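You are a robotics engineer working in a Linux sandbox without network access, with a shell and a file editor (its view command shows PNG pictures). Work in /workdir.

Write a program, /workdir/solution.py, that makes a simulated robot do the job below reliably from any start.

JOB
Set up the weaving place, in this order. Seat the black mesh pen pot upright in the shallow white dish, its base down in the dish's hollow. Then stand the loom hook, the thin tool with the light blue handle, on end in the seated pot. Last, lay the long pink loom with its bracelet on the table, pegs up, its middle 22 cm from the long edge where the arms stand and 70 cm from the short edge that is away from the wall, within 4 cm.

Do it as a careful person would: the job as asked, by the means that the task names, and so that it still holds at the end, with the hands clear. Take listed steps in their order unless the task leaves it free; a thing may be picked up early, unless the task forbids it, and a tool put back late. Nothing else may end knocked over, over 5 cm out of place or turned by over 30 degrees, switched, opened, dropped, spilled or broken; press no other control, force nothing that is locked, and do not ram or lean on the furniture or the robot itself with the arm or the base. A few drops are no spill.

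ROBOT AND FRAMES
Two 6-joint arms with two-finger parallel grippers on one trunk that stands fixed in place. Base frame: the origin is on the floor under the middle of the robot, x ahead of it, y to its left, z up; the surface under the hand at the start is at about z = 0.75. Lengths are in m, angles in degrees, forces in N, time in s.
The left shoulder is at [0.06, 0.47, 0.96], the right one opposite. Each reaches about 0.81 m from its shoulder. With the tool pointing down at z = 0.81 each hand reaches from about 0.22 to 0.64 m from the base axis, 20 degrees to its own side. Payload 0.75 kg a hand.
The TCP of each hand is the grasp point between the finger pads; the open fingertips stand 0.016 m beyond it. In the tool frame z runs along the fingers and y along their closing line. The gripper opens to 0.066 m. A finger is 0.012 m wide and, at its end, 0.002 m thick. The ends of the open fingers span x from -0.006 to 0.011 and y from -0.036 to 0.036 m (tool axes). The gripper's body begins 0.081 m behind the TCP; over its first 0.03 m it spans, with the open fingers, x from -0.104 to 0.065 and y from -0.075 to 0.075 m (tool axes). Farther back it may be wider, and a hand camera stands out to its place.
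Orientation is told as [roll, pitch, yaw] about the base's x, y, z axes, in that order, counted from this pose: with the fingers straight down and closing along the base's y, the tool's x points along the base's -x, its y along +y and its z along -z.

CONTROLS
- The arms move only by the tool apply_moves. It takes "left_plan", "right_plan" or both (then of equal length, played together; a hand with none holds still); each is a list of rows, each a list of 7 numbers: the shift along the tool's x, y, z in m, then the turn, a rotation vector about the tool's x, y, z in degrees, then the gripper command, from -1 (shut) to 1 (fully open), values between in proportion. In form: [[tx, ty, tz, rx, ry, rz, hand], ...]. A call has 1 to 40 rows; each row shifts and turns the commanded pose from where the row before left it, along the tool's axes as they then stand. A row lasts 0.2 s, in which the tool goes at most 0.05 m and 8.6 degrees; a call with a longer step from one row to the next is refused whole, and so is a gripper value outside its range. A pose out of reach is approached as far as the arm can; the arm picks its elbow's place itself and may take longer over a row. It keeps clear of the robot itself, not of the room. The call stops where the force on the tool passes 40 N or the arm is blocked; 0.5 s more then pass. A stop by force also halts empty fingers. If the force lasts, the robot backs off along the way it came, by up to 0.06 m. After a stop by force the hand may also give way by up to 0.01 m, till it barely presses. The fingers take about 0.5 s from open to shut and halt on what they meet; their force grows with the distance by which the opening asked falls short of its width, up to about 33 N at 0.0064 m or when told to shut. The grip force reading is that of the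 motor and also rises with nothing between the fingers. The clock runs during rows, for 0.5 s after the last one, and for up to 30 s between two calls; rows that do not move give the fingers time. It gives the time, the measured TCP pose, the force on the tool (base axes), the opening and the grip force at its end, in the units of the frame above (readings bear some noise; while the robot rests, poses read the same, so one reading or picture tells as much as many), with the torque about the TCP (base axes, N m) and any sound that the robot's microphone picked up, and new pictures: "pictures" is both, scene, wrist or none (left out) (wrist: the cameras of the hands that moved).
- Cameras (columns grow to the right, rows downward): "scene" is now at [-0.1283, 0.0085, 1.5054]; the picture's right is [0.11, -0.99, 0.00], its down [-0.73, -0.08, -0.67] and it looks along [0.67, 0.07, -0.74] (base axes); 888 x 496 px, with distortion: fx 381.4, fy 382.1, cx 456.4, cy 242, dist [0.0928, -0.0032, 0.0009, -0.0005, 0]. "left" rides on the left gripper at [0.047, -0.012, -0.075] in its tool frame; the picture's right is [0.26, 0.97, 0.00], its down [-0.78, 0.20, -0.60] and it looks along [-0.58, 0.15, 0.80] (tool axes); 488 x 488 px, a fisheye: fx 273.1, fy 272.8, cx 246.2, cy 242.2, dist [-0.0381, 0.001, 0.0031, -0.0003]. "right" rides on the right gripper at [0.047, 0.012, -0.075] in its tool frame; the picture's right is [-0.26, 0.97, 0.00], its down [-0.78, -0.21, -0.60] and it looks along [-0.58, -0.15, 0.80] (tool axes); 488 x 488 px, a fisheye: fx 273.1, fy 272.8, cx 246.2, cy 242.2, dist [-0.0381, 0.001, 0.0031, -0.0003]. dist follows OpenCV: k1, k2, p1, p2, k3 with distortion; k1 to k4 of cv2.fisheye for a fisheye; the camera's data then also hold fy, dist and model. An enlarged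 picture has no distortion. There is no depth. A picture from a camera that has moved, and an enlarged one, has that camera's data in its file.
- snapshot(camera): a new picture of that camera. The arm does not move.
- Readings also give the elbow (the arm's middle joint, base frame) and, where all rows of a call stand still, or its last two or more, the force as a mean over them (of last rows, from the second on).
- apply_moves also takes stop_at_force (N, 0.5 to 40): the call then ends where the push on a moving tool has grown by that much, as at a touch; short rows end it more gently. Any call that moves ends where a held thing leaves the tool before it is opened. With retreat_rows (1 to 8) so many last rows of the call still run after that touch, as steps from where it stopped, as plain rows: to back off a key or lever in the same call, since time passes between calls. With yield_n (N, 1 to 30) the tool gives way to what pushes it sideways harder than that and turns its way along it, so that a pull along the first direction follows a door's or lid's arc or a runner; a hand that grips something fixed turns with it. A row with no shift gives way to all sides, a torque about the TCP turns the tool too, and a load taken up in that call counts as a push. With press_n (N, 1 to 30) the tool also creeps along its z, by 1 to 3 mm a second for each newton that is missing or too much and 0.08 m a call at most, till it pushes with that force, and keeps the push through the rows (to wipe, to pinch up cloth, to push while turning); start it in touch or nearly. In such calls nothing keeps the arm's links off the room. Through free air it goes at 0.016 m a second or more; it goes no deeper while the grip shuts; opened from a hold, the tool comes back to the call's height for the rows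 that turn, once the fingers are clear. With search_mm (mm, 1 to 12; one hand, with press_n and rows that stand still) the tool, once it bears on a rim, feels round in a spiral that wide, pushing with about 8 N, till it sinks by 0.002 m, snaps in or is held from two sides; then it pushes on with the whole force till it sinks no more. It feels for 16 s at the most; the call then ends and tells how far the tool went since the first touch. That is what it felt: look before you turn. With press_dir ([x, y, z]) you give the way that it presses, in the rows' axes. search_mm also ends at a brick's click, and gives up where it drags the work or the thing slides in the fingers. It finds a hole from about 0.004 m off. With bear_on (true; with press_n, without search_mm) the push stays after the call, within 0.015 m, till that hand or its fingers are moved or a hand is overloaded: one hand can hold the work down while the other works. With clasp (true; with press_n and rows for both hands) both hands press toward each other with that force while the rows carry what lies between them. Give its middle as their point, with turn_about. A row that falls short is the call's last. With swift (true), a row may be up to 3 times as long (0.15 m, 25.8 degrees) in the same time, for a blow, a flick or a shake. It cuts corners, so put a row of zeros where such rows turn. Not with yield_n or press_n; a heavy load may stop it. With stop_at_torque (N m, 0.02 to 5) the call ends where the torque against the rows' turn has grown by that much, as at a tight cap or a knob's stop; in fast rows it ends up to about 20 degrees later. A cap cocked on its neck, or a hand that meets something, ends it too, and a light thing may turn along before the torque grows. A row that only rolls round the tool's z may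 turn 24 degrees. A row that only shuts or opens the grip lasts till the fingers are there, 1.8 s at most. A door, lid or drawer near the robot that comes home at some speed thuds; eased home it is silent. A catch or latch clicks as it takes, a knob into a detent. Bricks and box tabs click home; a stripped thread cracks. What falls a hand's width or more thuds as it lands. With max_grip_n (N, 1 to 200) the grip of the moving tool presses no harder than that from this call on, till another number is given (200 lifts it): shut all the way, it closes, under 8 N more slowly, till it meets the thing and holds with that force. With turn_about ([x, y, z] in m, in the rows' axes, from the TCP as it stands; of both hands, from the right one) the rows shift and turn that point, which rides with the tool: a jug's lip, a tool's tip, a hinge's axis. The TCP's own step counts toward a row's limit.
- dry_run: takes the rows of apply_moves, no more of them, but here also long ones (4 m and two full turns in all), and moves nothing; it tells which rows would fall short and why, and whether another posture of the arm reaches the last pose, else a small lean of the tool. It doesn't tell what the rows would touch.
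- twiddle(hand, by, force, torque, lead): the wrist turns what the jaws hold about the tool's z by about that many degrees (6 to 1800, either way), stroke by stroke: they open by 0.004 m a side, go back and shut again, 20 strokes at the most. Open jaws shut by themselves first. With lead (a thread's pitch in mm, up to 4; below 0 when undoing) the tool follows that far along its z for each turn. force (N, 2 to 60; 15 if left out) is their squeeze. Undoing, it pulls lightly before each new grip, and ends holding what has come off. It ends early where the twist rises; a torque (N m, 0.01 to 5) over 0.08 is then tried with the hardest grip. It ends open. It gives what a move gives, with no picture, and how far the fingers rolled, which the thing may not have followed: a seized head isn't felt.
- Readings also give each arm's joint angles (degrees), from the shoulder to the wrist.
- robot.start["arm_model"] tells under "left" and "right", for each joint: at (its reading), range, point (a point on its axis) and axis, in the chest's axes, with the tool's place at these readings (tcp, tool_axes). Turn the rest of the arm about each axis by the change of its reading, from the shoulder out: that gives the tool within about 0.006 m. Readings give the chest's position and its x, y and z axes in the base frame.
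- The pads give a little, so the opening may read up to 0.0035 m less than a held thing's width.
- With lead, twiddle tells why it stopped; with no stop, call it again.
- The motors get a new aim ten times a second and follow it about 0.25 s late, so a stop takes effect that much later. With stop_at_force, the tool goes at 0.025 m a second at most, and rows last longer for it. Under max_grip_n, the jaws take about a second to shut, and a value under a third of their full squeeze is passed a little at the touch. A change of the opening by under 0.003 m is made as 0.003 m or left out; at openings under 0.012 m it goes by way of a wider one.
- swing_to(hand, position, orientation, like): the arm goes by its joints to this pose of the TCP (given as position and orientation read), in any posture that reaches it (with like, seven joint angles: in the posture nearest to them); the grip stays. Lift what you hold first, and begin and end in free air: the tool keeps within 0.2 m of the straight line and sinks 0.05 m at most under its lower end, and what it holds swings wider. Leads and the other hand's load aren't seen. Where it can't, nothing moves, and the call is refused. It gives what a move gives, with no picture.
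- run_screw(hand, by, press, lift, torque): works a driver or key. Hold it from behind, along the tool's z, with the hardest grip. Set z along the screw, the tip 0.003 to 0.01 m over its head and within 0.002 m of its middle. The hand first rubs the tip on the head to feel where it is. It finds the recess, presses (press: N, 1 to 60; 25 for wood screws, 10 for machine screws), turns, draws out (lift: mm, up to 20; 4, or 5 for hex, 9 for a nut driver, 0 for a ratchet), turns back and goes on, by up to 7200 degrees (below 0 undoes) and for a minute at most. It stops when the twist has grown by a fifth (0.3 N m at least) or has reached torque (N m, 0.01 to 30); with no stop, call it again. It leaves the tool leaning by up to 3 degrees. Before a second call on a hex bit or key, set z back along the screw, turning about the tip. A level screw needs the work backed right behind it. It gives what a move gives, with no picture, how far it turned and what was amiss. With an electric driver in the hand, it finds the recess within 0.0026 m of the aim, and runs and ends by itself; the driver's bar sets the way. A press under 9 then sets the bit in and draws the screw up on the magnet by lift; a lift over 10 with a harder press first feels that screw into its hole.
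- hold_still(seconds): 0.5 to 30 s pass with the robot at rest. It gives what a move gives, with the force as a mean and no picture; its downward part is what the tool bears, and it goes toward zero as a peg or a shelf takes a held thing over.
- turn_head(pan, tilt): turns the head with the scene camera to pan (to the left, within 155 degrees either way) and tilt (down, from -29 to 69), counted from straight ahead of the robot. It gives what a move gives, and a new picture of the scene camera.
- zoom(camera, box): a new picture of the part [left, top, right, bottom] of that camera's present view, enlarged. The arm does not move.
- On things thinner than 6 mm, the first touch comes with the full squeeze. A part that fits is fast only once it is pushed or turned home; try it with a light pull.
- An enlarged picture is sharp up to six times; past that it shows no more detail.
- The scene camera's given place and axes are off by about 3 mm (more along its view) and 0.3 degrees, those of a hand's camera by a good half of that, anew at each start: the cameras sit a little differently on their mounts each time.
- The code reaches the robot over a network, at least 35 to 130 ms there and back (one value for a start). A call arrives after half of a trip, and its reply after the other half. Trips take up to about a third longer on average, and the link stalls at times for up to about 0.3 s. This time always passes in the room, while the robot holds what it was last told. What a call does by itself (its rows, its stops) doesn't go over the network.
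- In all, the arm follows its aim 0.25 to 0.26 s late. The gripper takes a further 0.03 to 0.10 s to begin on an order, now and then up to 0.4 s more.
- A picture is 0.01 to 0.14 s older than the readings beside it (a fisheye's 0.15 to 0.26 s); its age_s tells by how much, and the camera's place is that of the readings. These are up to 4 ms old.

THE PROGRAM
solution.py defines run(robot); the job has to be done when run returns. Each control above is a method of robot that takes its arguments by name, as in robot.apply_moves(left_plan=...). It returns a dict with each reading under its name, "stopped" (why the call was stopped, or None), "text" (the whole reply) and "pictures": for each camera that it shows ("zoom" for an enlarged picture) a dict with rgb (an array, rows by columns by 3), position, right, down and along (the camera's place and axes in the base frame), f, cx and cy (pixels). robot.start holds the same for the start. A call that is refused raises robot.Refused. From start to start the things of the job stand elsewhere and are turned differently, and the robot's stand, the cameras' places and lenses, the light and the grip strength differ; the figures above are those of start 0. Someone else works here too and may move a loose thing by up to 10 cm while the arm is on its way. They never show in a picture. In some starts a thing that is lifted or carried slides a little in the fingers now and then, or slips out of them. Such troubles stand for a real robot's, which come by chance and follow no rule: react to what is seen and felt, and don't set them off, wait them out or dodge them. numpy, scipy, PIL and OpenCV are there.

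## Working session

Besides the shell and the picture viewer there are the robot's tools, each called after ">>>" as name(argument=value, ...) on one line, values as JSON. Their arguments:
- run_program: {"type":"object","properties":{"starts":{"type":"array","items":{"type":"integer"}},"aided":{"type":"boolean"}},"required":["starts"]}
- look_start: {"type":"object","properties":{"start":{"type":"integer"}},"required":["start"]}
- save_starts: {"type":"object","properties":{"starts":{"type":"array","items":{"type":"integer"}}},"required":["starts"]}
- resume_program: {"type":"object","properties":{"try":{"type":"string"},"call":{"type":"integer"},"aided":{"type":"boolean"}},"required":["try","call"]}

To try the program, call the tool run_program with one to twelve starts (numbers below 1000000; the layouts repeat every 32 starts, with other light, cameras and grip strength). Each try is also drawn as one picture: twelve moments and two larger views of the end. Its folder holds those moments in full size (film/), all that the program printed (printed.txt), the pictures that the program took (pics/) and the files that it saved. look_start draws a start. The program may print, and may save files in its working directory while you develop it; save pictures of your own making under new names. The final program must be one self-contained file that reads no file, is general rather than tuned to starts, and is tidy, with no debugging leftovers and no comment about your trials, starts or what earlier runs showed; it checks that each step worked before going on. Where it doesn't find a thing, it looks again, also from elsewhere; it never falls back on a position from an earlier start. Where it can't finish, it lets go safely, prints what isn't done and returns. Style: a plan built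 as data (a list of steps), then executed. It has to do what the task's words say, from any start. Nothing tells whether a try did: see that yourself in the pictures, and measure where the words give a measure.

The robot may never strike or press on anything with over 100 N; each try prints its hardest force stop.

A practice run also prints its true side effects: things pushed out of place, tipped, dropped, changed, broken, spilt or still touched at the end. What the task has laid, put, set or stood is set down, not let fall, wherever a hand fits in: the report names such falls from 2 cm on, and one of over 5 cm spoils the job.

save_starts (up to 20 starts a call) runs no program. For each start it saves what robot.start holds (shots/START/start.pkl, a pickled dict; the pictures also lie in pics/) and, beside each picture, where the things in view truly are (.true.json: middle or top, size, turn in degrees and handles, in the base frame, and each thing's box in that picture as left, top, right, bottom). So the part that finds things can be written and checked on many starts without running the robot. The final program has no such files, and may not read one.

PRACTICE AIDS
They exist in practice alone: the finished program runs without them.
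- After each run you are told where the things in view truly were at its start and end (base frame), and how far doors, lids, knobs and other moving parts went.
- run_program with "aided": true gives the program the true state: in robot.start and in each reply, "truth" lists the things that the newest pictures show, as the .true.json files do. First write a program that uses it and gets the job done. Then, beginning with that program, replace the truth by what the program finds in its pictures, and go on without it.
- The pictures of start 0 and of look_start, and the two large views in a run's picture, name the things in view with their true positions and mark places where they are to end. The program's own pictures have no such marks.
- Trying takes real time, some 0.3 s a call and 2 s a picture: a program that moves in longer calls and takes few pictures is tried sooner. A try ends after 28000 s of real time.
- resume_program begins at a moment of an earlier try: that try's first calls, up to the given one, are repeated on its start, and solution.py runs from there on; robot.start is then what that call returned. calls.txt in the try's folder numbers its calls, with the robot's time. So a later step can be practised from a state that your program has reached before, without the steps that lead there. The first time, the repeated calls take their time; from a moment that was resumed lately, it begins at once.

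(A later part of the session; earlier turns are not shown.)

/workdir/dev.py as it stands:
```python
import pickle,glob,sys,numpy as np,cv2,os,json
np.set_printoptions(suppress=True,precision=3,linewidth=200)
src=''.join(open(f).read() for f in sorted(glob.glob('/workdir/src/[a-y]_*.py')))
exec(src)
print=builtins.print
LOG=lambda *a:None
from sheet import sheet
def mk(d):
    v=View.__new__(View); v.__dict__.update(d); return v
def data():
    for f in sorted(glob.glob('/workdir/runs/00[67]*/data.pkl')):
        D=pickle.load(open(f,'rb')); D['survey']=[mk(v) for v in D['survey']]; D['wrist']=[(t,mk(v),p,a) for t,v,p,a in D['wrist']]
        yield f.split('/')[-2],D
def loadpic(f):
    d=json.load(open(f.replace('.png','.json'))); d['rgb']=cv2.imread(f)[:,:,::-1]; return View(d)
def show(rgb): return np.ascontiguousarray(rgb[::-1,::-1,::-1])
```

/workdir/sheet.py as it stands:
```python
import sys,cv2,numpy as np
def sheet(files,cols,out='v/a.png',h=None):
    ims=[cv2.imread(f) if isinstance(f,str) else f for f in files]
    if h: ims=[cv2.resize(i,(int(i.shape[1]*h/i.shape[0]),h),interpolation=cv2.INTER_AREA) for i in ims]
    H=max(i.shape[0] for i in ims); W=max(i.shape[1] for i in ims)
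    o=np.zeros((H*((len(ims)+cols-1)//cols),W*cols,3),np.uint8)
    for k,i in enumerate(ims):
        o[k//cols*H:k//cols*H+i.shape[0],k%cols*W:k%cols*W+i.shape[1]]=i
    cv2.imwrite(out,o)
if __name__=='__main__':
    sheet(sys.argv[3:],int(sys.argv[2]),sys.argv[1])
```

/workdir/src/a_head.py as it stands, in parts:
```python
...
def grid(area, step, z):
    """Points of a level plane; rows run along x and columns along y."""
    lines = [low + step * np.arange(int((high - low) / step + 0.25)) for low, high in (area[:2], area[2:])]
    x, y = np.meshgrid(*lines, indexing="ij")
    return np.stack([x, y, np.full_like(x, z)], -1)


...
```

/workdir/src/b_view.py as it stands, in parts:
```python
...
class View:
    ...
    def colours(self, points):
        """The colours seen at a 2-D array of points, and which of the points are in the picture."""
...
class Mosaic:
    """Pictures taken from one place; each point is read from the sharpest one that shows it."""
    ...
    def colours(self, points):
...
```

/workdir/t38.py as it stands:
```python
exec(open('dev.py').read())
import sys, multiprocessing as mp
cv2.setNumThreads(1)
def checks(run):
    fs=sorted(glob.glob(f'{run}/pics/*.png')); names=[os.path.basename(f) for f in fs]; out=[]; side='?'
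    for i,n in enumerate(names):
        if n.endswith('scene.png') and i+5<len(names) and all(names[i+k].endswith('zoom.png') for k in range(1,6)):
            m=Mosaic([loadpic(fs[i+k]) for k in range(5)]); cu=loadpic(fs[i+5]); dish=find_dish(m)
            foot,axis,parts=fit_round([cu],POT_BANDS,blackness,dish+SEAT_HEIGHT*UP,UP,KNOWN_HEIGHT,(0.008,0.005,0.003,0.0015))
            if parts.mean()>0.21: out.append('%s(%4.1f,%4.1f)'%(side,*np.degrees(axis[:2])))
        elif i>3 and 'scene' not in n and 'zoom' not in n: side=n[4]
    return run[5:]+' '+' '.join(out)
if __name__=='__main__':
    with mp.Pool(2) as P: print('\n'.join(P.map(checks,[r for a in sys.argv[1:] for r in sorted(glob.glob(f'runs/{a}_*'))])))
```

>>> run_program(starts=[212,213,214,215,216,217,218,219,220,221,222,223])

```text
start 212: the program ran to its end; ended at 177 s after 124 calls; force stops 0; side effects: none; picture: runs/026_start212/film.png
truly, at the start (base frame, m): pen pot middle [0.509, -0.003, 0.799], turned -90.0 degrees; dish top [0.31, 0.025, 0.758], turned -90.0 degrees; loom hook middle [0.29, -0.352, 0.756], turned -90.0 degrees; pot top [0.509, -0.003, 0.754], turned -90.0 degrees; pink peg loom middle [0.32, -0.118, 0.765], turned -27.0 degrees; craft table top [0.53, -0.19, 0.75], turned -90.0 degrees; count key middle [0.384, 0.148, 0.78], slid to -0.0 (shut 0.0, open 0.002); clear key middle [0.386, 0.18, 0.78], slid to -0.0 (shut 0.0, open 0.002); band counter middle [0.37, 0.16, 0.764], turned 90.0 degrees; rubber band middle [0.304, 0.124, 0.751]; rubber band middle [0.304, 0.102, 0.751]; rubber band middle [0.303, 0.145, 0.751]; rubber band middle [0.278, 0.124, 0.751]; rubber band middle [0.303, 0.169, 0.751]; rubber band middle [0.275, 0.102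, 0.751]; rubber band middle [0.276, 0.147, 0.751]
truly, at the end (base frame, m): pen pot middle [0.31, 0.025, 0.814], turned -98.0 degrees; dish top [0.31, 0.025, 0.758], turned -91.0 degrees; loom hook middle [0.309, 0.032, 0.828], turned -54.0 degrees; pot top [0.312, 0.023, 0.769], turned -98.0 degrees; pink peg loom middle [0.47, -0.035, 0.765], turned -35.0 degrees; craft table top [0.53, -0.19, 0.75], turned -90.0 degrees; pencil middle [0.28, -0.53, 0.753], turned 180.0 degrees; felt dauber middle [0.415, -0.49, 0.782], turned -90.0 degrees; bead bowl middle [0.335, 0.36, 0.773], turned -90.0 degrees; clay pendant middle [0.338, -0.524, 0.753], turned -30.0 degrees; bead scale middle [0.4, 0.535, 0.759], turned 90.0 degrees; blue lid middle [0.485, 0.385, 0.813], turned -90.0 degrees; clay pendant middle [0.32, -0.604, 0.753], turned -130.0 degrees; gel pot lid middle [0.325, -0.675, 0.775], turned 90.0 degrees; tub of blue beads middle [0.485, 0.385, 0.783], turned -90.0 degrees; red lid middle [0.49, 0.3, 0.813], turned -90.0 degrees
truly, parts that move: count key slides from 0 (shut) to 2 (open) mm: -0 at the start, -0 to -0 on the way, -0 at the end; clear key slides from 0 (shut) to 2 (open) mm: -0 at the start, -0 to -0 on the way, -0 at the end; ink pad lid turns from 0 (shut) to 180 (open) degrees: 180 at the start, 180 to 180 on the way, 180 at the end
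Going to seat the pen pot in the dish.
Going to stand the loom hook in the pot.
Going to lay the loom in its place.

start 213: the program ran to its end; ended at 177 s after 126 calls; force stops 0; side effects: none; picture: runs/026_start213/film.png
truly, at the start (base frame, m): pen pot middle [0.54, 0.018, 0.799], turned -51.0 degrees; dish top [0.31, 0.025, 0.758], turned -90.0 degrees; loom hook middle [0.311, -0.393, 0.756], turned -94.0 degrees; pot top [0.54, 0.018, 0.754], turned -51.0 degrees; pink peg loom middle [0.32, -0.118, 0.765], turned -27.0 degrees; craft table top [0.53, -0.19, 0.75], turned -90.0 degrees; count key middle [0.384, 0.148, 0.78], slid to -0.0 (shut 0.0, open 0.002); clear key middle [0.386, 0.18, 0.78], slid to -0.0 (shut 0.0, open 0.002); band counter middle [0.37, 0.16, 0.764], turned 90.0 degrees; bead dish middle [0.31, 0.025, 0.762], turned -90.0 degrees; rubber band middle [0.304, 0.102, 0.751]; rubber band middle [0.304, 0.124, 0.751]; rubber band middle [0.303, 0.146, 0.751]; rubber band middle [0.275, 0.102, 0.751]; rubber band middle [0.278, 0.124, 0.751]; rubber band middle [0.303, 0.169, 0.751]
truly, at the end (base frame, m): pen pot middle [0.31, 0.025, 0.814], turned -75.0 degrees; dish top [0.31, 0.025, 0.758], turned -90.0 degrees; loom hook middle [0.304, 0.021, 0.828], turned 10.0 degrees; pot top [0.31, 0.025, 0.769], turned -75.0 degrees; pink peg loom middle [0.469, -0.041, 0.765], turned -40.0 degrees; craft table top [0.53, -0.19, 0.75], turned -90.0 degrees; pencil middle [0.28, -0.53, 0.753], turned 180.0 degrees; felt dauber middle [0.415, -0.49, 0.782], turned -90.0 degrees; clay pendant middle [0.338, -0.524, 0.753], turned -30.0 degrees; bead bowl middle [0.335, 0.36, 0.773], turned -90.0 degrees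; bead scale middle [0.4, 0.535, 0.759], turned 90.0 degrees; blue lid middle [0.485, 0.385, 0.813], turned -90.0 degrees; clay pendant middle [0.32, -0.604, 0.753], turned -130.0 degrees; gel pot lid middle [0.325, -0.675, 0.775], turned 90.0 degrees; tub of blue beads middle [0.485, 0.385, 0.783], turned -90.0 degrees; pot of glazing gel middle [0.325, -0.675, 0.763], turned 90.0 degrees
truly, parts that move: count key slides from 0 (shut) to 2 (open) mm: -0 at the start, -0 to -0 on the way, -0 at the end; clear key slides from 0 (shut) to 2 (open) mm: -0 at the start, -0 to -0 on the way, -0 at the end; ink pad lid turns from 0 (shut) to 180 (open) degrees: 180 at the start, 180 to 180 on the way, 180 at the end; press lever turns from 0 (shut) to 62 (open) degrees: -0 at the start, -0 to -0 on the way, -0 at the end
Going to seat the pen pot in the dish.
Going to stand the loom hook in the pot.
Going to lay the loom in its place.

start 214: the program ran to its end; ended at 179 s after 126 calls; force stops 0; side effects: none; picture: runs/026_start214/film.png
truly, at the start (base frame, m): pen pot middle [0.502, 0.088, 0.799], turned 119.0 degrees; dish top [0.31, 0.025, 0.758], turned -90.0 degrees; loom hook middle [0.29, -0.352, 0.756], turned -90.0 degrees; pot top [0.502, 0.088, 0.754], turned 119.0 degrees; pink peg loom middle [0.32, -0.118, 0.765], turned -27.0 degrees; craft table top [0.53, -0.19, 0.75], turned -90.0 degrees; count key middle [0.384, 0.148, 0.78], slid to -0.0 (shut 0.0, open 0.002); rubber band middle [0.275, 0.102, 0.751]; rubber band middle [0.278, 0.124, 0.751]; rubber band middle [0.304, 0.102, 0.751]; rubber band middle [0.304, 0.124, 0.751]; bead dish middle [0.31, 0.025, 0.762], turned -90.0 degrees; rubber band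 middle [0.276, 0.147, 0.751]; clear key middle [0.386, 0.18, 0.78], slid to -0.0 (shut 0.0, open 0.002); rubber band middle [0.303, 0.146, 0.751]; rubber band middle [0.278, 0.171, 0.751]
truly, at the end (base frame, m): pen pot middle [0.31, 0.025, 0.814], turned 94.0 degrees; dish top [0.31, 0.025, 0.758], turned -90.0 degrees; loom hook middle [0.309, 0.032, 0.828], turned -50.0 degrees; pot top [0.31, 0.025, 0.769], turned 94.0 degrees; pink peg loom middle [0.465, -0.039, 0.765], turned -40.0 degrees; craft table top [0.53, -0.19, 0.75], turned -90.0 degrees; pencil middle [0.28, -0.53, 0.753], turned 180.0 degrees; felt dauber middle [0.415, -0.49, 0.782], turned -90.0 degrees; clay pendant middle [0.338, -0.524, 0.753], turned -30.0 degrees; bead bowl middle [0.335, 0.36, 0.773], turned -90.0 degrees; bead scale middle [0.4, 0.535, 0.759], turned 90.0 degrees; blue lid middle [0.485, 0.385, 0.813], turned -90.0 degrees; clay pendant middle [0.32, -0.604, 0.753], turned -130.0 degrees; gel pot lid middle [0.325, -0.675, 0.775], turned 90.0 degrees; tub of blue beads middle [0.485, 0.385, 0.783], turned -90.0 degrees; red lid middle [0.49, 0.3, 0.813], turned -90.0 degrees
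truly, parts that move: count key slides from 0 (shut) to 2 (open) mm: -0 at the start, -0 to -0 on the way, -0 at the end; clear key slides from 0 (shut) to 2 (open) mm: -0 at the start, -0 to -0 on the way, -0 at the end; bead scale tare button slides from 0 (shut) to 2 (open) mm: -0 at the start, -0 to -0 on the way, -0 at the end; ink pad lid turns from 0 (shut) to 180 (open) degrees: 180 at the start, 180 to 180 on the way, 180 at the end; press lever turns from 0 (shut) to 62 (open) degrees: -0 at the start, -0 to -0 on the way, -0 at the end
Going to seat the pen pot in the dish.
Going to stand the loom hook in the pot.
Going to lay the loom in its place.

start 215: the program ran to its end; ended at 179 s after 125 calls; force stops 0; side effects: none; picture: runs/026_start215/film.png
truly, at the start (base frame, m): pen pot middle [0.482, 0.058, 0.799], turned -88.0 degrees; dish top [0.31, 0.025, 0.758], turned -90.0 degrees; loom hook middle [0.29, -0.352, 0.756], turned -90.0 degrees; pot top [0.482, 0.058, 0.754], turned -88.0 degrees; pink peg loom middle [0.32, -0.118, 0.765], turned -27.0 degrees; craft table top [0.53, -0.19, 0.75], turned -90.0 degrees; starburst bracelet middle [0.32, -0.12, 0.774], turned -27.0 degrees; letter bead middle [0.372, -0.208, 0.762], turned 10.0 degrees; loom band middle [0.432, -0.204, 0.766], turned -71.0 degrees; letter bead middle [0.364, -0.21, 0.762], turned -169.0 degrees; letter bead middle [0.366, -0.218, 0.762], turned -61.0 degrees; letter bead middle [0.354, -0.211, 0.761], turned -65.0 degrees; loom band middle [0.43, -0.203, 0.764], turned -75.0 degrees; loom band middle [0.424, -0.203, 0.763], turned -79.0 degrees; letter bead middle [0.358, -0.218, 0.761], turned -2.0 degrees; letter bead middle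 [0.373, -0.222, 0.761], turned -44.0 degrees
truly, at the end (base frame, m): pen pot middle [0.31, 0.025, 0.814], turned -101.0 degrees; dish top [0.31, 0.025, 0.758], turned -90.0 degrees; loom hook middle [0.311, 0.032, 0.828], turned -51.0 degrees; pot top [0.309, 0.024, 0.769], turned -101.0 degrees; pink peg loom middle [0.466, -0.043, 0.765], turned -40.0 degrees; craft table top [0.53, -0.19, 0.75], turned -90.0 degrees; pencil middle [0.28, -0.53, 0.753], turned 180.0 degrees; felt dauber middle [0.415, -0.49, 0.782], turned -90.0 degrees; clay pendant middle [0.338, -0.524, 0.753], turned -30.0 degrees; bead bowl middle [0.335, 0.36, 0.773], turned -90.0 degrees; bead scale middle [0.4, 0.535, 0.759], turned 90.0 degrees; blue lid middle [0.485, 0.385, 0.813], turned -90.0 degrees; clay pendant middle [0.32, -0.604, 0.753], turned -130.0 degrees; gel pot lid middle [0.325, -0.675, 0.775], turned 90.0 degrees; tub of blue beads middle [0.485, 0.385, 0.783], turned -90.0 degrees; red lid middle [0.49, 0.3, 0.813], turned -90.0 degrees
truly, parts that move: count key slides from 0 (shut) to 2 (open) mm: -0 at the start, -0 to -0 on the way, -0 at the end; clear key slides from 0 (shut) to 2 (open) mm: -0 at the start, -0 to -0 on the way, -0 at the end; ink pad lid turns from 0 (shut) to 180 (open) degrees: 180 at the start, 180 to 180 on the way, 180 at the end
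Going to seat the pen pot in the dish.
Going to stand the loom hook in the pot.
Going to lay the loom in its place.

start 216: the program ran to its end; ended at 184 s after 126 calls; force stops 0; side effects: none; picture: runs/026_start216/film.png
truly, at the start (base frame, m): pen pot middle [0.579, 0.035, 0.799], turned -61.0 degrees; dish top [0.36, 0.025, 0.758], turned -90.0 degrees; loom hook middle [0.36, -0.377, 0.756], turned 91.0 degrees; pink peg loom middle [0.37, -0.118, 0.765], turned -27.0 degrees; craft table top [0.58, -0.19, 0.75], turned -90.0 degrees; bead scale middle [0.45, 0.535, 0.759], turned 90.0 degrees; bead scale tare button middle [0.536, 0.59, 0.769], slid to -0.0 (shut 0.0, open 0.002); starburst bracelet middle [0.37, -0.12, 0.774], turned -27.0 degrees; dial middle [0.66, 0.59, 0.798], turned to 0.0 degrees (shut 0.0, open 355.0); bead dish middle [0.36, 0.025, 0.762], turned -90.0 degrees; clear bead box middle [0.475, -0.295, 0.76], turned -80.0 degrees; blue lid middle [0.535, 0.385, 0.813], turned -90.0 degrees; kitchen timer middle [0.66, 0.59, 0.767], turned 90.0 degrees; bead bowl middle [0.385, 0.36, 0.773], turned -90.0 degrees; tub of blue beads middle [0.535, 0.385, 0.783], turned -90.0 degrees; rubber band middle [0.325, 0.102, 0.751]
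truly, at the end (base frame, m): pen pot middle [0.36, 0.025, 0.814], turned -91.0 degrees; dish top [0.36, 0.025, 0.758], turned -90.0 degrees; loom hook middle [0.36, 0.032, 0.828], turned -55.0 degrees; pot top [0.36, 0.025, 0.769], turned -91.0 degrees; pink peg loom middle [0.518, -0.037, 0.765], turned -34.0 degrees; craft table top [0.58, -0.19, 0.75], turned -90.0 degrees; pencil middle [0.33, -0.53, 0.753], turned 180.0 degrees; clay pendant middle [0.388, -0.524, 0.753], turned -30.0 degrees; bead bowl middle [0.385, 0.36, 0.773], turned -90.0 degrees; felt dauber middle [0.465, -0.49, 0.782], turned -90.0 degrees; clay pendant middle [0.37, -0.604, 0.753], turned -130.0 degrees; bead scale middle [0.45, 0.535, 0.759], turned 90.0 degrees; blue lid middle [0.535, 0.385, 0.813], turned -90.0 degrees; gel pot lid middle [0.375, -0.675, 0.775], turned 90.0 degrees; pot of glazing gel middle [0.375, -0.675, 0.763], turned 90.0 degrees; tub of blue beads middle [0.535, 0.385, 0.783], turned -90.0 degrees
truly, parts that move: bead scale tare button slides from 0 (shut) to 2 (open) mm: -0 at the start, -0 to -0 on the way, -0 at the end; dial turns from 0 (shut) to 355 (open) degrees: 0 at the start, 0 to 0 on the way, 0 at the end; count key slides from 0 (shut) to 2 (open) mm: -0 at the start, -0 to -0 on the way, -0 at the end; clear key slides from 0 (shut) to 2 (open) mm: -0 at the start, -0 to -0 on the way, -0 at the end; ink pad lid turns from 0 (shut) to 180 (open) degrees: 180 at the start, 180 to 180 on the way, 180 at the end
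Going to seat the pen pot in the dish.
Going to stand the loom hook in the pot.
Going to lay the loom in its place.

start 217: the program ran to its end; ended at 183 s after 125 calls; force stops 0; side effects: none; picture: runs/026_start217/film.png
truly, at the start (base frame, m): pen pot middle [0.656, 0.089, 0.799], turned 170.0 degrees; dish top [0.41, 0.025, 0.758], turned -90.0 degrees; loom hook middle [0.39, -0.352, 0.756], turned -90.0 degrees; pink peg loom middle [0.42, -0.118, 0.765], turned -27.0 degrees; craft table top [0.63, -0.19, 0.75], turned -90.0 degrees; starburst bracelet middle [0.42, -0.12, 0.774], turned -27.0 degrees; bead scale tare button middle [0.586, 0.59, 0.769], slid to -0.0 (shut 0.0, open 0.002); bead scale middle [0.5, 0.535, 0.759], turned 90.0 degrees; bead dish middle [0.41, 0.025, 0.762], turned -90.0 degrees; dial middle [0.71, 0.59, 0.798], turned to 0.0 degrees (shut 0.0, open 355.0); clear bead box middle [0.525, -0.295, 0.76], turned -80.0 degrees; kitchen timer middle [0.71, 0.59, 0.767], turned 90.0 degrees
truly, at the end (base frame, m): pen pot middle [0.41, 0.025, 0.814], turned 176.0 degrees; dish top [0.41, 0.025, 0.758], turned -90.0 degrees; loom hook middle [0.41, 0.031, 0.828], turned -59.0 degrees; pot top [0.41, 0.025, 0.769], turned 176.0 degrees; pink peg loom middle [0.566, -0.043, 0.765], turned -40.0 degrees; craft table top [0.63, -0.19, 0.75], turned -90.0 degrees; pencil middle [0.38, -0.53, 0.753], turned 180.0 degrees; bead bowl middle [0.435, 0.36, 0.773], turned -90.0 degrees; clay pendant middle [0.438, -0.525, 0.753], turned -30.0 degrees; clay pendant middle [0.42, -0.604, 0.753], turned -130.0 degrees; felt dauber middle [0.515, -0.49, 0.782], turned -90.0 degrees; bead scale middle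 [0.5, 0.535, 0.759], turned 90.0 degrees; gel pot lid middle [0.425, -0.675, 0.775], turned 90.0 degrees; pot of glazing gel middle [0.425, -0.675, 0.763], turned 90.0 degrees; blue lid middle [0.585, 0.385, 0.813], turned -90.0 degrees; rubber band middle [0.377, 0.217, 0.751]
truly, parts that move: bead scale tare button slides from 0 (shut) to 2 (open) mm: -0 at the start, -0 to -0 on the way, -0 at the end; dial turns from 0 (shut) to 355 (open) degrees: 0 at the start, 0 to 0 on the way, 0 at the end; clear key slides from 0 (shut) to 2 (open) mm: -0 at the start, -0 to -0 on the way, -0 at the end; count key slides from 0 (shut) to 2 (open) mm: -0 at the start, -0 to -0 on the way, -0 at the end; ink pad lid turns from 0 (shut) to 180 (open) degrees: 180 at the start, 180 to 180 on the way, 180 at the end
Going to seat the pen pot in the dish.
Going to stand the loom hook in the pot.
Going to lay the loom in its place.

start 218: the program ran to its end; ended at 181 s after 123 calls; force stops 0; side effects: none; picture: runs/026_start218/film.png
truly, at the start (base frame, m): pen pot middle [0.594, -0.091, 0.799], turned -50.0 degrees; dish top [0.41, 0.025, 0.758], turned -90.0 degrees; loom hook middle [0.373, -0.368, 0.756], turned -96.0 degrees; pot top [0.594, -0.091, 0.754], turned -50.0 degrees; pink peg loom middle [0.42, -0.118, 0.765], turned -27.0 degrees; craft table top [0.63, -0.19, 0.75], turned -90.0 degrees; rubber band middle [0.375, 0.102, 0.751]; rubber band middle [0.378, 0.124, 0.751]; bead dish middle [0.41, 0.025, 0.762], turned -90.0 degrees; rubber band middle [0.404, 0.102, 0.751]; rubber band middle [0.376, 0.147, 0.751]; rubber band middle [0.404, 0.124, 0.751]; rubber band middle [0.403, 0.146, 0.751]; rubber band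 middle [0.378, 0.171, 0.751]; count key middle [0.484, 0.148, 0.78], slid to -0.0 (shut 0.0, open 0.002); rubber band middle [0.403, 0.169, 0.751]
truly, at the end (base frame, m): pen pot middle [0.41, 0.025, 0.814], turned -27.0 degrees; dish top [0.41, 0.025, 0.758], turned -90.0 degrees; loom hook middle [0.408, 0.031, 0.828], turned -52.0 degrees; pot top [0.411, 0.025, 0.769], turned -27.0 degrees; pink peg loom middle [0.571, -0.037, 0.765], turned -38.0 degrees; craft table top [0.63, -0.19, 0.75], turned -90.0 degrees; pencil middle [0.38, -0.53, 0.753], turned 180.0 degrees; clay pendant middle [0.438, -0.524, 0.753], turned -30.0 degrees; bead bowl middle [0.435, 0.36, 0.773], turned -90.0 degrees; clay pendant middle [0.42, -0.604, 0.753], turned -130.0 degrees; felt dauber middle [0.515, -0.49, 0.782], turned -90.0 degrees; bead scale middle [0.5, 0.535, 0.759], turned 90.0 degrees; gel pot lid middle [0.425, -0.675, 0.775], turned 90.0 degrees; pot of glazing gel middle [0.425, -0.675, 0.763], turned 90.0 degrees; blue lid middle [0.585, 0.385, 0.813], turned -90.0 degrees; rubber band middle [0.377, 0.217, 0.751]
truly, parts that move: count key slides from 0 (shut) to 2 (open) mm: -0 at the start, -0 to -0 on the way, -0 at the end; clear key slides from 0 (shut) to 2 (open) mm: -0 at the start, -0 to -0 on the way, -0 at the end
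Going to seat the pen pot in the dish.
Going to stand the loom hook in the pot.
Going to lay the loom in its place.

start 219: the program ran to its end; ended at 205 s after 145 calls; force stops 0; side effects: none; picture: runs/026_start219/film.png
truly, at the start (base frame, m): pen pot middle [0.561, 0.079, 0.799], turned -16.0 degrees; dish top [0.36, 0.025, 0.758], turned -90.0 degrees; loom hook middle [0.341, -0.355, 0.756], turned 66.0 degrees; pot top [0.561, 0.079, 0.754], turned -16.0 degrees; pink peg loom middle [0.37, -0.118, 0.765], turned -27.0 degrees; craft table top [0.58, -0.19, 0.75], turned -90.0 degrees; bead scale middle [0.45, 0.535, 0.759], turned 90.0 degrees; starburst bracelet middle [0.37, -0.12, 0.774], turned -27.0 degrees; bead scale tare button middle [0.536, 0.59, 0.769], slid to -0.0 (shut 0.0, open 0.002); clear bead box middle [0.475, -0.295, 0.76], turned -80.0 degrees; dial middle [0.66, 0.59, 0.798], turned to 0.0 degrees (shut 0.0, open 355.0); bead dish middle [0.36, 0.025, 0.762], turned -90.0 degrees; bead box lid middle [0.614, -0.27, 0.759], turned to 186.0 degrees (shut 0.0, open 186.0); kitchen timer middle [0.66, 0.59, 0.767], turned 90.0 degrees; blue lid middle [0.535, 0.385, 0.813], turned -90.0 degrees; bead bowl middle [0.385, 0.36, 0.773], turned -90.0 degrees
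truly, at the end (base frame, m): pen pot middle [0.362, 0.025, 0.814], turned 7.0 degrees; dish top [0.362, 0.026, 0.758], turned -89.0 degrees; loom hook middle [0.356, 0.028, 0.828], turned -38.0 degrees; pot top [0.363, 0.028, 0.769], turned 7.0 degrees; pink peg loom middle [0.521, -0.049, 0.765], turned -43.0 degrees; craft table top [0.58, -0.19, 0.75], turned -90.0 degrees; pencil middle [0.33, -0.53, 0.753], turned 180.0 degrees; clay pendant middle [0.388, -0.524, 0.753], turned -30.0 degrees; bead bowl middle [0.385, 0.36, 0.773], turned -90.0 degrees; felt dauber middle [0.465, -0.49, 0.782], turned -90.0 degrees; clay pendant middle [0.37, -0.604, 0.753], turned -130.0 degrees; bead scale middle [0.45, 0.535, 0.759], turned 90.0 degrees; gel pot lid middle [0.375, -0.675, 0.775], turned 90.0 degrees; blue lid middle [0.535, 0.385, 0.813], turned -90.0 degrees; pot of glazing gel middle [0.375, -0.675, 0.763], turned 90.0 degrees; tub of blue beads middle [0.535, 0.385, 0.783], turned -90.0 degrees
truly, parts that move: bead scale tare button slides from 0 (shut) to 2 (open) mm: -0 at the start, -0 to -0 on the way, -0 at the end; dial turns from 0 (shut) to 355 (open) degrees: 0 at the start, 0 to 0 on the way, 0 at the end; bead box lid turns from 0 (shut) to 186 (open) degrees: 186 at the start, 186 to 186 on the way, 186 at the end; count key slides from 0 (shut) to 2 (open) mm: -0 at the start, -0 to -0 on the way, -0 at the end; clear key slides from 0 (shut) to 2 (open) mm: -0 at the start, -0 to -0 on the way, -0 at the end; ink pad lid turns from 0 (shut) to 180 (open) degrees: 180 at the start, 180 to 180 on the way, 180 at the end
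Going to seat the pen pot in the dish.
Trouble: the pot is no longer where it was
Going to seat the pen pot in the dish.
Going to stand the loom hook in the pot.
Going to lay the loom in its place.

start 220: the program ran to its end; ended at 220 s after 146 calls; force stops 0; side effects: none; picture: runs/026_start220/film.png
truly, at the start (base frame, m): pen pot middle [0.474, 0.15, 0.799], turned 81.0 degrees; dish top [0.31, 0.025, 0.758], turned -90.0 degrees; loom hook middle [0.294, -0.355, 0.756], turned 90.0 degrees; pot top [0.474, 0.15, 0.754], turned 81.0 degrees; pink peg loom middle [0.32, -0.118, 0.765], turned -27.0 degrees; craft table top [0.53, -0.19, 0.75], turned -90.0 degrees; starburst bracelet middle [0.32, -0.12, 0.774], turned -27.0 degrees; count key middle [0.384, 0.148, 0.78], slid to -0.0 (shut 0.0, open 0.002); clear key middle [0.386, 0.18, 0.78], slid to -0.0 (shut 0.0, open 0.002); band counter middle [0.37, 0.16, 0.764], turned 90.0 degrees; loom band middle [0.36, -0.251, 0.76], turned -88.0 degrees; loom band middle [0.387, -0.211, 0.756], turned -82.0 degrees; loom band middle [0.363, -0.26, 0.761], turned -88.0 degrees; loom band middle [0.432, -0.204, 0.766], turned -71.0 degrees; rubber band middle [0.303, 0.145, 0.751]; loom band middle [0.396, -0.246, 0.757], turned -81.0 degrees
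truly, at the end (base frame, m): pen pot middle [0.311, 0.025, 0.814], turned 63.0 degrees; dish top [0.311, 0.025, 0.758], turned -90.0 degrees; loom hook middle [0.306, 0.018, 0.828], turned 26.0 degrees; pot top [0.312, 0.025, 0.769], turned 63.0 degrees; pink peg loom middle [0.472, -0.038, 0.765], turned -39.0 degrees; craft table top [0.53, -0.19, 0.75], turned -90.0 degrees; pencil middle [0.28, -0.53, 0.753], turned 180.0 degrees; felt dauber middle [0.415, -0.49, 0.782], turned -90.0 degrees; bead bowl middle [0.335, 0.36, 0.773], turned -90.0 degrees; clay pendant middle [0.338, -0.524, 0.753], turned -30.0 degrees; blue lid middle [0.485, 0.385, 0.813], turned -90.0 degrees; bead scale middle [0.4, 0.535, 0.759], turned 90.0 degrees; clay pendant middle [0.32, -0.604, 0.753], turned -130.0 degrees; gel pot lid middle [0.325, -0.675, 0.775], turned 90.0 degrees; tub of blue beads middle [0.485, 0.385, 0.783], turned -90.0 degrees; red lid middle [0.49, 0.3, 0.813], turned -90.0 degrees
truly, parts that move: count key slides from 0 (shut) to 2 (open) mm: -0 at the start, -0 to -0 on the way, -0 at the end; clear key slides from 0 (shut) to 2 (open) mm: -0 at the start, -0 to -0 on the way, -0 at the end; ink pad lid turns from 0 (shut) to 180 (open) degrees: 180 at the start, 180 to 180 on the way, 180 at the end
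Going to seat the pen pot in the dish.
Going to stand the loom hook in the pot.
Trouble: the hook is no longer where it was
Going to stand the loom hook in the pot.
Going to lay the loom in its place.

start 221: the program ran to its end; ended at 247 s after 180 calls; force stops 0; side effects: none; picture: runs/026_start221/film.png
truly, at the start (base frame, m): pen pot middle [0.575, 0.002, 0.799], turned -147.0 degrees; dish top [0.36, 0.025, 0.758], turned -90.0 degrees; loom hook middle [0.34, -0.352, 0.756], turned -90.0 degrees; pot top [0.575, 0.002, 0.754], turned -147.0 degrees; pink peg loom middle [0.37, -0.118, 0.765], turned -27.0 degrees; craft table top [0.58, -0.19, 0.75], turned -90.0 degrees; starburst bracelet middle [0.37, -0.12, 0.774], turned -27.0 degrees; rubber band middle [0.325, 0.102, 0.751]; bead dish middle [0.36, 0.025, 0.762], turned -90.0 degrees; rubber band middle [0.328, 0.124, 0.751]; rubber band middle [0.354, 0.102, 0.751]; rubber band middle [0.326, 0.147, 0.751]; rubber band middle [0.354, 0.124, 0.751]; rubber band middle [0.353, 0.145, 0.751]; rubber band middle [0.328, 0.171, 0.751]; count key middle [0.434, 0.148, 0.78], slid to -0.0 (shut 0.0, open 0.002)
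truly, at the end (base frame, m): pen pot middle [0.361, 0.026, 0.814], turned -162.0 degrees; dish top [0.361, 0.026, 0.758], turned -91.0 degrees; loom hook middle [0.354, 0.027, 0.828], turned -25.0 degrees; pot top [0.362, 0.027, 0.769], turned -162.0 degrees; pink peg loom middle [0.517, -0.036, 0.765], turned -37.0 degrees; craft table top [0.58, -0.19, 0.75], turned -90.0 degrees; pencil middle [0.33, -0.53, 0.753], turned 180.0 degrees; clay pendant middle [0.388, -0.524, 0.753], turned -30.0 degrees; bead bowl middle [0.385, 0.36, 0.773], turned -90.0 degrees; felt dauber middle [0.465, -0.49, 0.782], turned -90.0 degrees; clay pendant middle [0.37, -0.604, 0.753], turned -130.0 degrees; bead scale middle [0.45, 0.535, 0.759], turned 90.0 degrees; gel pot lid middle [0.375, -0.675, 0.775], turned 90.0 degrees; blue lid middle [0.535, 0.385, 0.813], turned -90.0 degrees; pot of glazing gel middle [0.375, -0.675, 0.763], turned 90.0 degrees; tub of blue beads middle [0.535, 0.385, 0.783], turned -90.0 degrees
truly, parts that move: count key slides from 0 (shut) to 2 (open) mm: -0 at the start, -0 to -0 on the way, -0 at the end; clear key slides from 0 (shut) to 2 (open) mm: -0 at the start, -0 to -0 on the way, -0 at the end; ink pad lid turns from 0 (shut) to 180 (open) degrees: 180 at the start, 180 to 180 on the way, 180 at the end
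Going to seat the pen pot in the dish.
Going to stand the loom hook in the pot.
Going to lay the loom in its place.
Trouble: the right arm stopped: stopped in row 7 (right hand): the held thing left the tool; the commanded pose is now the measured one
Going to lay the loom in its place.
Trouble: the right arm stopped: stopped in row 5 (right hand): the held thing left the tool; the commanded pose is now the measured one
Going to lay the loom in its place.

start 222: the program ran to its end; ended at 177 s after 127 calls; force stops 0; side effects: none; picture: runs/026_start222/film.png
truly, at the start (base frame, m): pen pot middle [0.595, 0.081, 0.799], turned -15.0 degrees; dish top [0.36, 0.025, 0.758], turned -90.0 degrees; loom hook middle [0.34, -0.352, 0.756], turned -90.0 degrees; pot top [0.595, 0.081, 0.754], turned -15.0 degrees; pink peg loom middle [0.37, -0.118, 0.765], turned -27.0 degrees; craft table top [0.58, -0.19, 0.75], turned -90.0 degrees; rubber band middle [0.325, 0.102, 0.751]; starburst bracelet middle [0.37, -0.12, 0.774], turned -27.0 degrees; rubber band middle [0.328, 0.124, 0.751]; rubber band middle [0.326, 0.147, 0.751]; rubber band middle [0.328, 0.171, 0.751]; rubber band middle [0.354, 0.124, 0.751]; rubber band middle [0.354, 0.102, 0.751]; rubber band middle [0.353, 0.145, 0.751]; rubber band middle [0.325, 0.195, 0.751]; rubber band middle [0.353, 0.169, 0.751]
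truly, at the end (base frame, m): pen pot middle [0.361, 0.024, 0.814], turned -35.0 degrees; dish top [0.361, 0.024, 0.758], turned -90.0 degrees; loom hook middle [0.359, 0.031, 0.828], turned -55.0 degrees; pot top [0.362, 0.025, 0.769], turned -35.0 degrees; pink peg loom middle [0.518, -0.045, 0.765], turned -39.0 degrees; craft table top [0.58, -0.19, 0.75], turned -90.0 degrees; pencil middle [0.33, -0.53, 0.753], turned 180.0 degrees; clay pendant middle [0.388, -0.524, 0.753], turned -30.0 degrees; bead bowl middle [0.385, 0.36, 0.773], turned -90.0 degrees; felt dauber middle [0.465, -0.49, 0.782], turned -90.0 degrees; clay pendant middle [0.37, -0.604, 0.753], turned -130.0 degrees; bead scale middle [0.45, 0.535, 0.759], turned 90.0 degrees; gel pot lid middle [0.375, -0.675, 0.775], turned 90.0 degrees; blue lid middle [0.535, 0.385, 0.813], turned -90.0 degrees; pot of glazing gel middle [0.375, -0.675, 0.763], turned 90.0 degrees; tub of blue beads middle [0.535, 0.385, 0.783], turned -90.0 degrees
truly, parts that move: count key slides from 0 (shut) to 2 (open) mm: -0 at the start, -0 to -0 on the way, -0 at the end; clear key slides from 0 (shut) to 2 (open) mm: -0 at the start, -0 to -0 on the way, -0 at the end; ink pad lid turns from 0 (shut) to 180 (open) degrees: 180 at the start, 180 to 180 on the way, 180 at the end
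Going to seat the pen pot in the dish.
Going to stand the loom hook in the pot.
Going to lay the loom in its place.

start 223: the program ran to its end; ended at 181 s after 124 calls; force stops 0; side effects: none; picture: runs/026_start223/film.png
truly, at the start (base frame, m): pen pot middle [0.54, 0.003, 0.799], turned 90.0 degrees; dish top [0.36, 0.025, 0.758], turned -90.0 degrees; loom hook middle [0.34, -0.352, 0.756], turned -90.0 degrees; pot top [0.54, 0.003, 0.754], turned 90.0 degrees; pink peg loom middle [0.37, -0.118, 0.765], turned -27.0 degrees; craft table top [0.58, -0.19, 0.75], turned -90.0 degrees; bead dish middle [0.36, 0.025, 0.762], turned -90.0 degrees; count key middle [0.434, 0.148, 0.78], slid to -0.0 (shut 0.0, open 0.002); rubber band middle [0.325, 0.102, 0.751]; rubber band middle [0.354, 0.102, 0.751]; rubber band middle [0.328, 0.124, 0.751]; rubber band middle [0.354, 0.124, 0.751]; rubber band middle [0.353, 0.145, 0.751]; rubber band middle [0.326, 0.147, 0.751]; clear key middle [0.436, 0.18, 0.78], slid to -0.0 (shut 0.0, open 0.002); band counter middle [0.42, 0.16, 0.764], turned 90.0 degrees
truly, at the end (base frame, m): pen pot middle [0.362, 0.024, 0.814], turned 81.0 degrees; dish top [0.362, 0.024, 0.758], turned -91.0 degrees; loom hook middle [0.361, 0.031, 0.828], turned -49.0 degrees; pot top [0.363, 0.024, 0.769], turned 81.0 degrees; pink peg loom middle [0.52, -0.044, 0.765], turned -39.0 degrees; craft table top [0.58, -0.19, 0.75], turned -90.0 degrees; pencil middle [0.33, -0.53, 0.753], turned 180.0 degrees; clay pendant middle [0.388, -0.524, 0.753], turned -30.0 degrees; bead bowl middle [0.385, 0.36, 0.773], turned -90.0 degrees; felt dauber middle [0.465, -0.49, 0.782], turned -90.0 degrees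; clay pendant middle [0.37, -0.604, 0.753], turned -130.0 degrees; bead scale middle [0.45, 0.535, 0.759], turned 90.0 degrees; gel pot lid middle [0.375, -0.675, 0.775], turned 90.0 degrees; blue lid middle [0.535, 0.385, 0.813], turned -90.0 degrees; pot of glazing gel middle [0.375, -0.675, 0.763], turned 90.0 degrees; tub of blue beads middle [0.535, 0.385, 0.783], turned -90.0 degrees
truly, parts that move: count key slides from 0 (shut) to 2 (open) mm: -0 at the start, -0 to -0 on the way, -0 at the end; clear key slides from 0 (shut) to 2 (open) mm: -0 at the start, -0 to -0 on the way, -0 at the end; ink pad lid turns from 0 (shut) to 180 (open) degrees: 180 at the start, 180 to 180 on the way, 180 at the end
Going to seat the pen pot in the dish.
Going to stand the loom hook in the pot.
Going to lay the loom in its place.
```

```bash
cd /workdir && python t38.py 026; python - <<'EOF'
import cv2,numpy as np,glob,json
exec(open('dev.py').read())
ims=[]
for s in range(212,224):
    fs=sorted(glob.glob(f'runs/026_start{s}/pics/*_zoom.png'))
    sc=sorted(glob.glob(f'runs/026_start{s}/pics/*_scene.png'))[-1]
    n=int(sc.split('/')[-1][:3])
    z=[f for f in fs if int(f.split('/')[-1][:3])>n]
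    v=loadpic(sc); m=Mosaic([v]+[loadpic(f) for f in z[:4]])
    rgb,_=m.colours(grid((0.22,0.72,-0.30,0.20),0.00125,0.76))
    im=show(rgb).copy(); cv2.putText(im,str(s),(5,22),0,0.8,(0,255,255),2); ims.append(im)
cv2.imwrite('v/a.png',np.vstack([np.hstack(ims[i:i+4]) for i in (0,4,8)]))
EOF
```

```text
026_start212 l(-2.2, 1.6) l(-2.5, 1.0) r(-1.0, 3.1)
026_start213 l( 0.5, 1.1) l( 0.4, 1.0) r( 0.6, 0.9)
026_start214 l( 1.4, 0.4) l(-0.8, 0.5) r( 1.0, 0.2)
026_start215 l( 1.1, 1.5) l(-0.9, 1.0) r( 1.0, 1.6)
026_start216 l( 1.5, 0.9) l( 1.1,-0.4) r( 1.6, 0.6)
026_start217 l( 0.9,-0.8) l(-0.2,-1.3) r( 1.1,-0.4)
026_start218 r( 0.1,-0.1) l(-0.7,-0.4) r(-0.6,-0.3)
026_start219 r(-2.7,-4.2) l(-4.0,-2.9) r(-3.7,-2.9)
026_start220 l(-2.8, 0.7) r(-1.3, 0.4) l(-1.7, 0.5) r(-1.3, 0.5)
026_start221 l(-1.3,-0.7) l(-1.4,-1.8) r(-1.4,-1.0) r(-1.3,-0.8) r(-1.4,-0.9)
026_start222 l(-0.3, 0.4) l(-2.1,-0.5) r(-0.3, 0.6)
026_start223 l( 0.5,-0.9) l(-0.3,-0.1) r(-0.4, 0.1)
```

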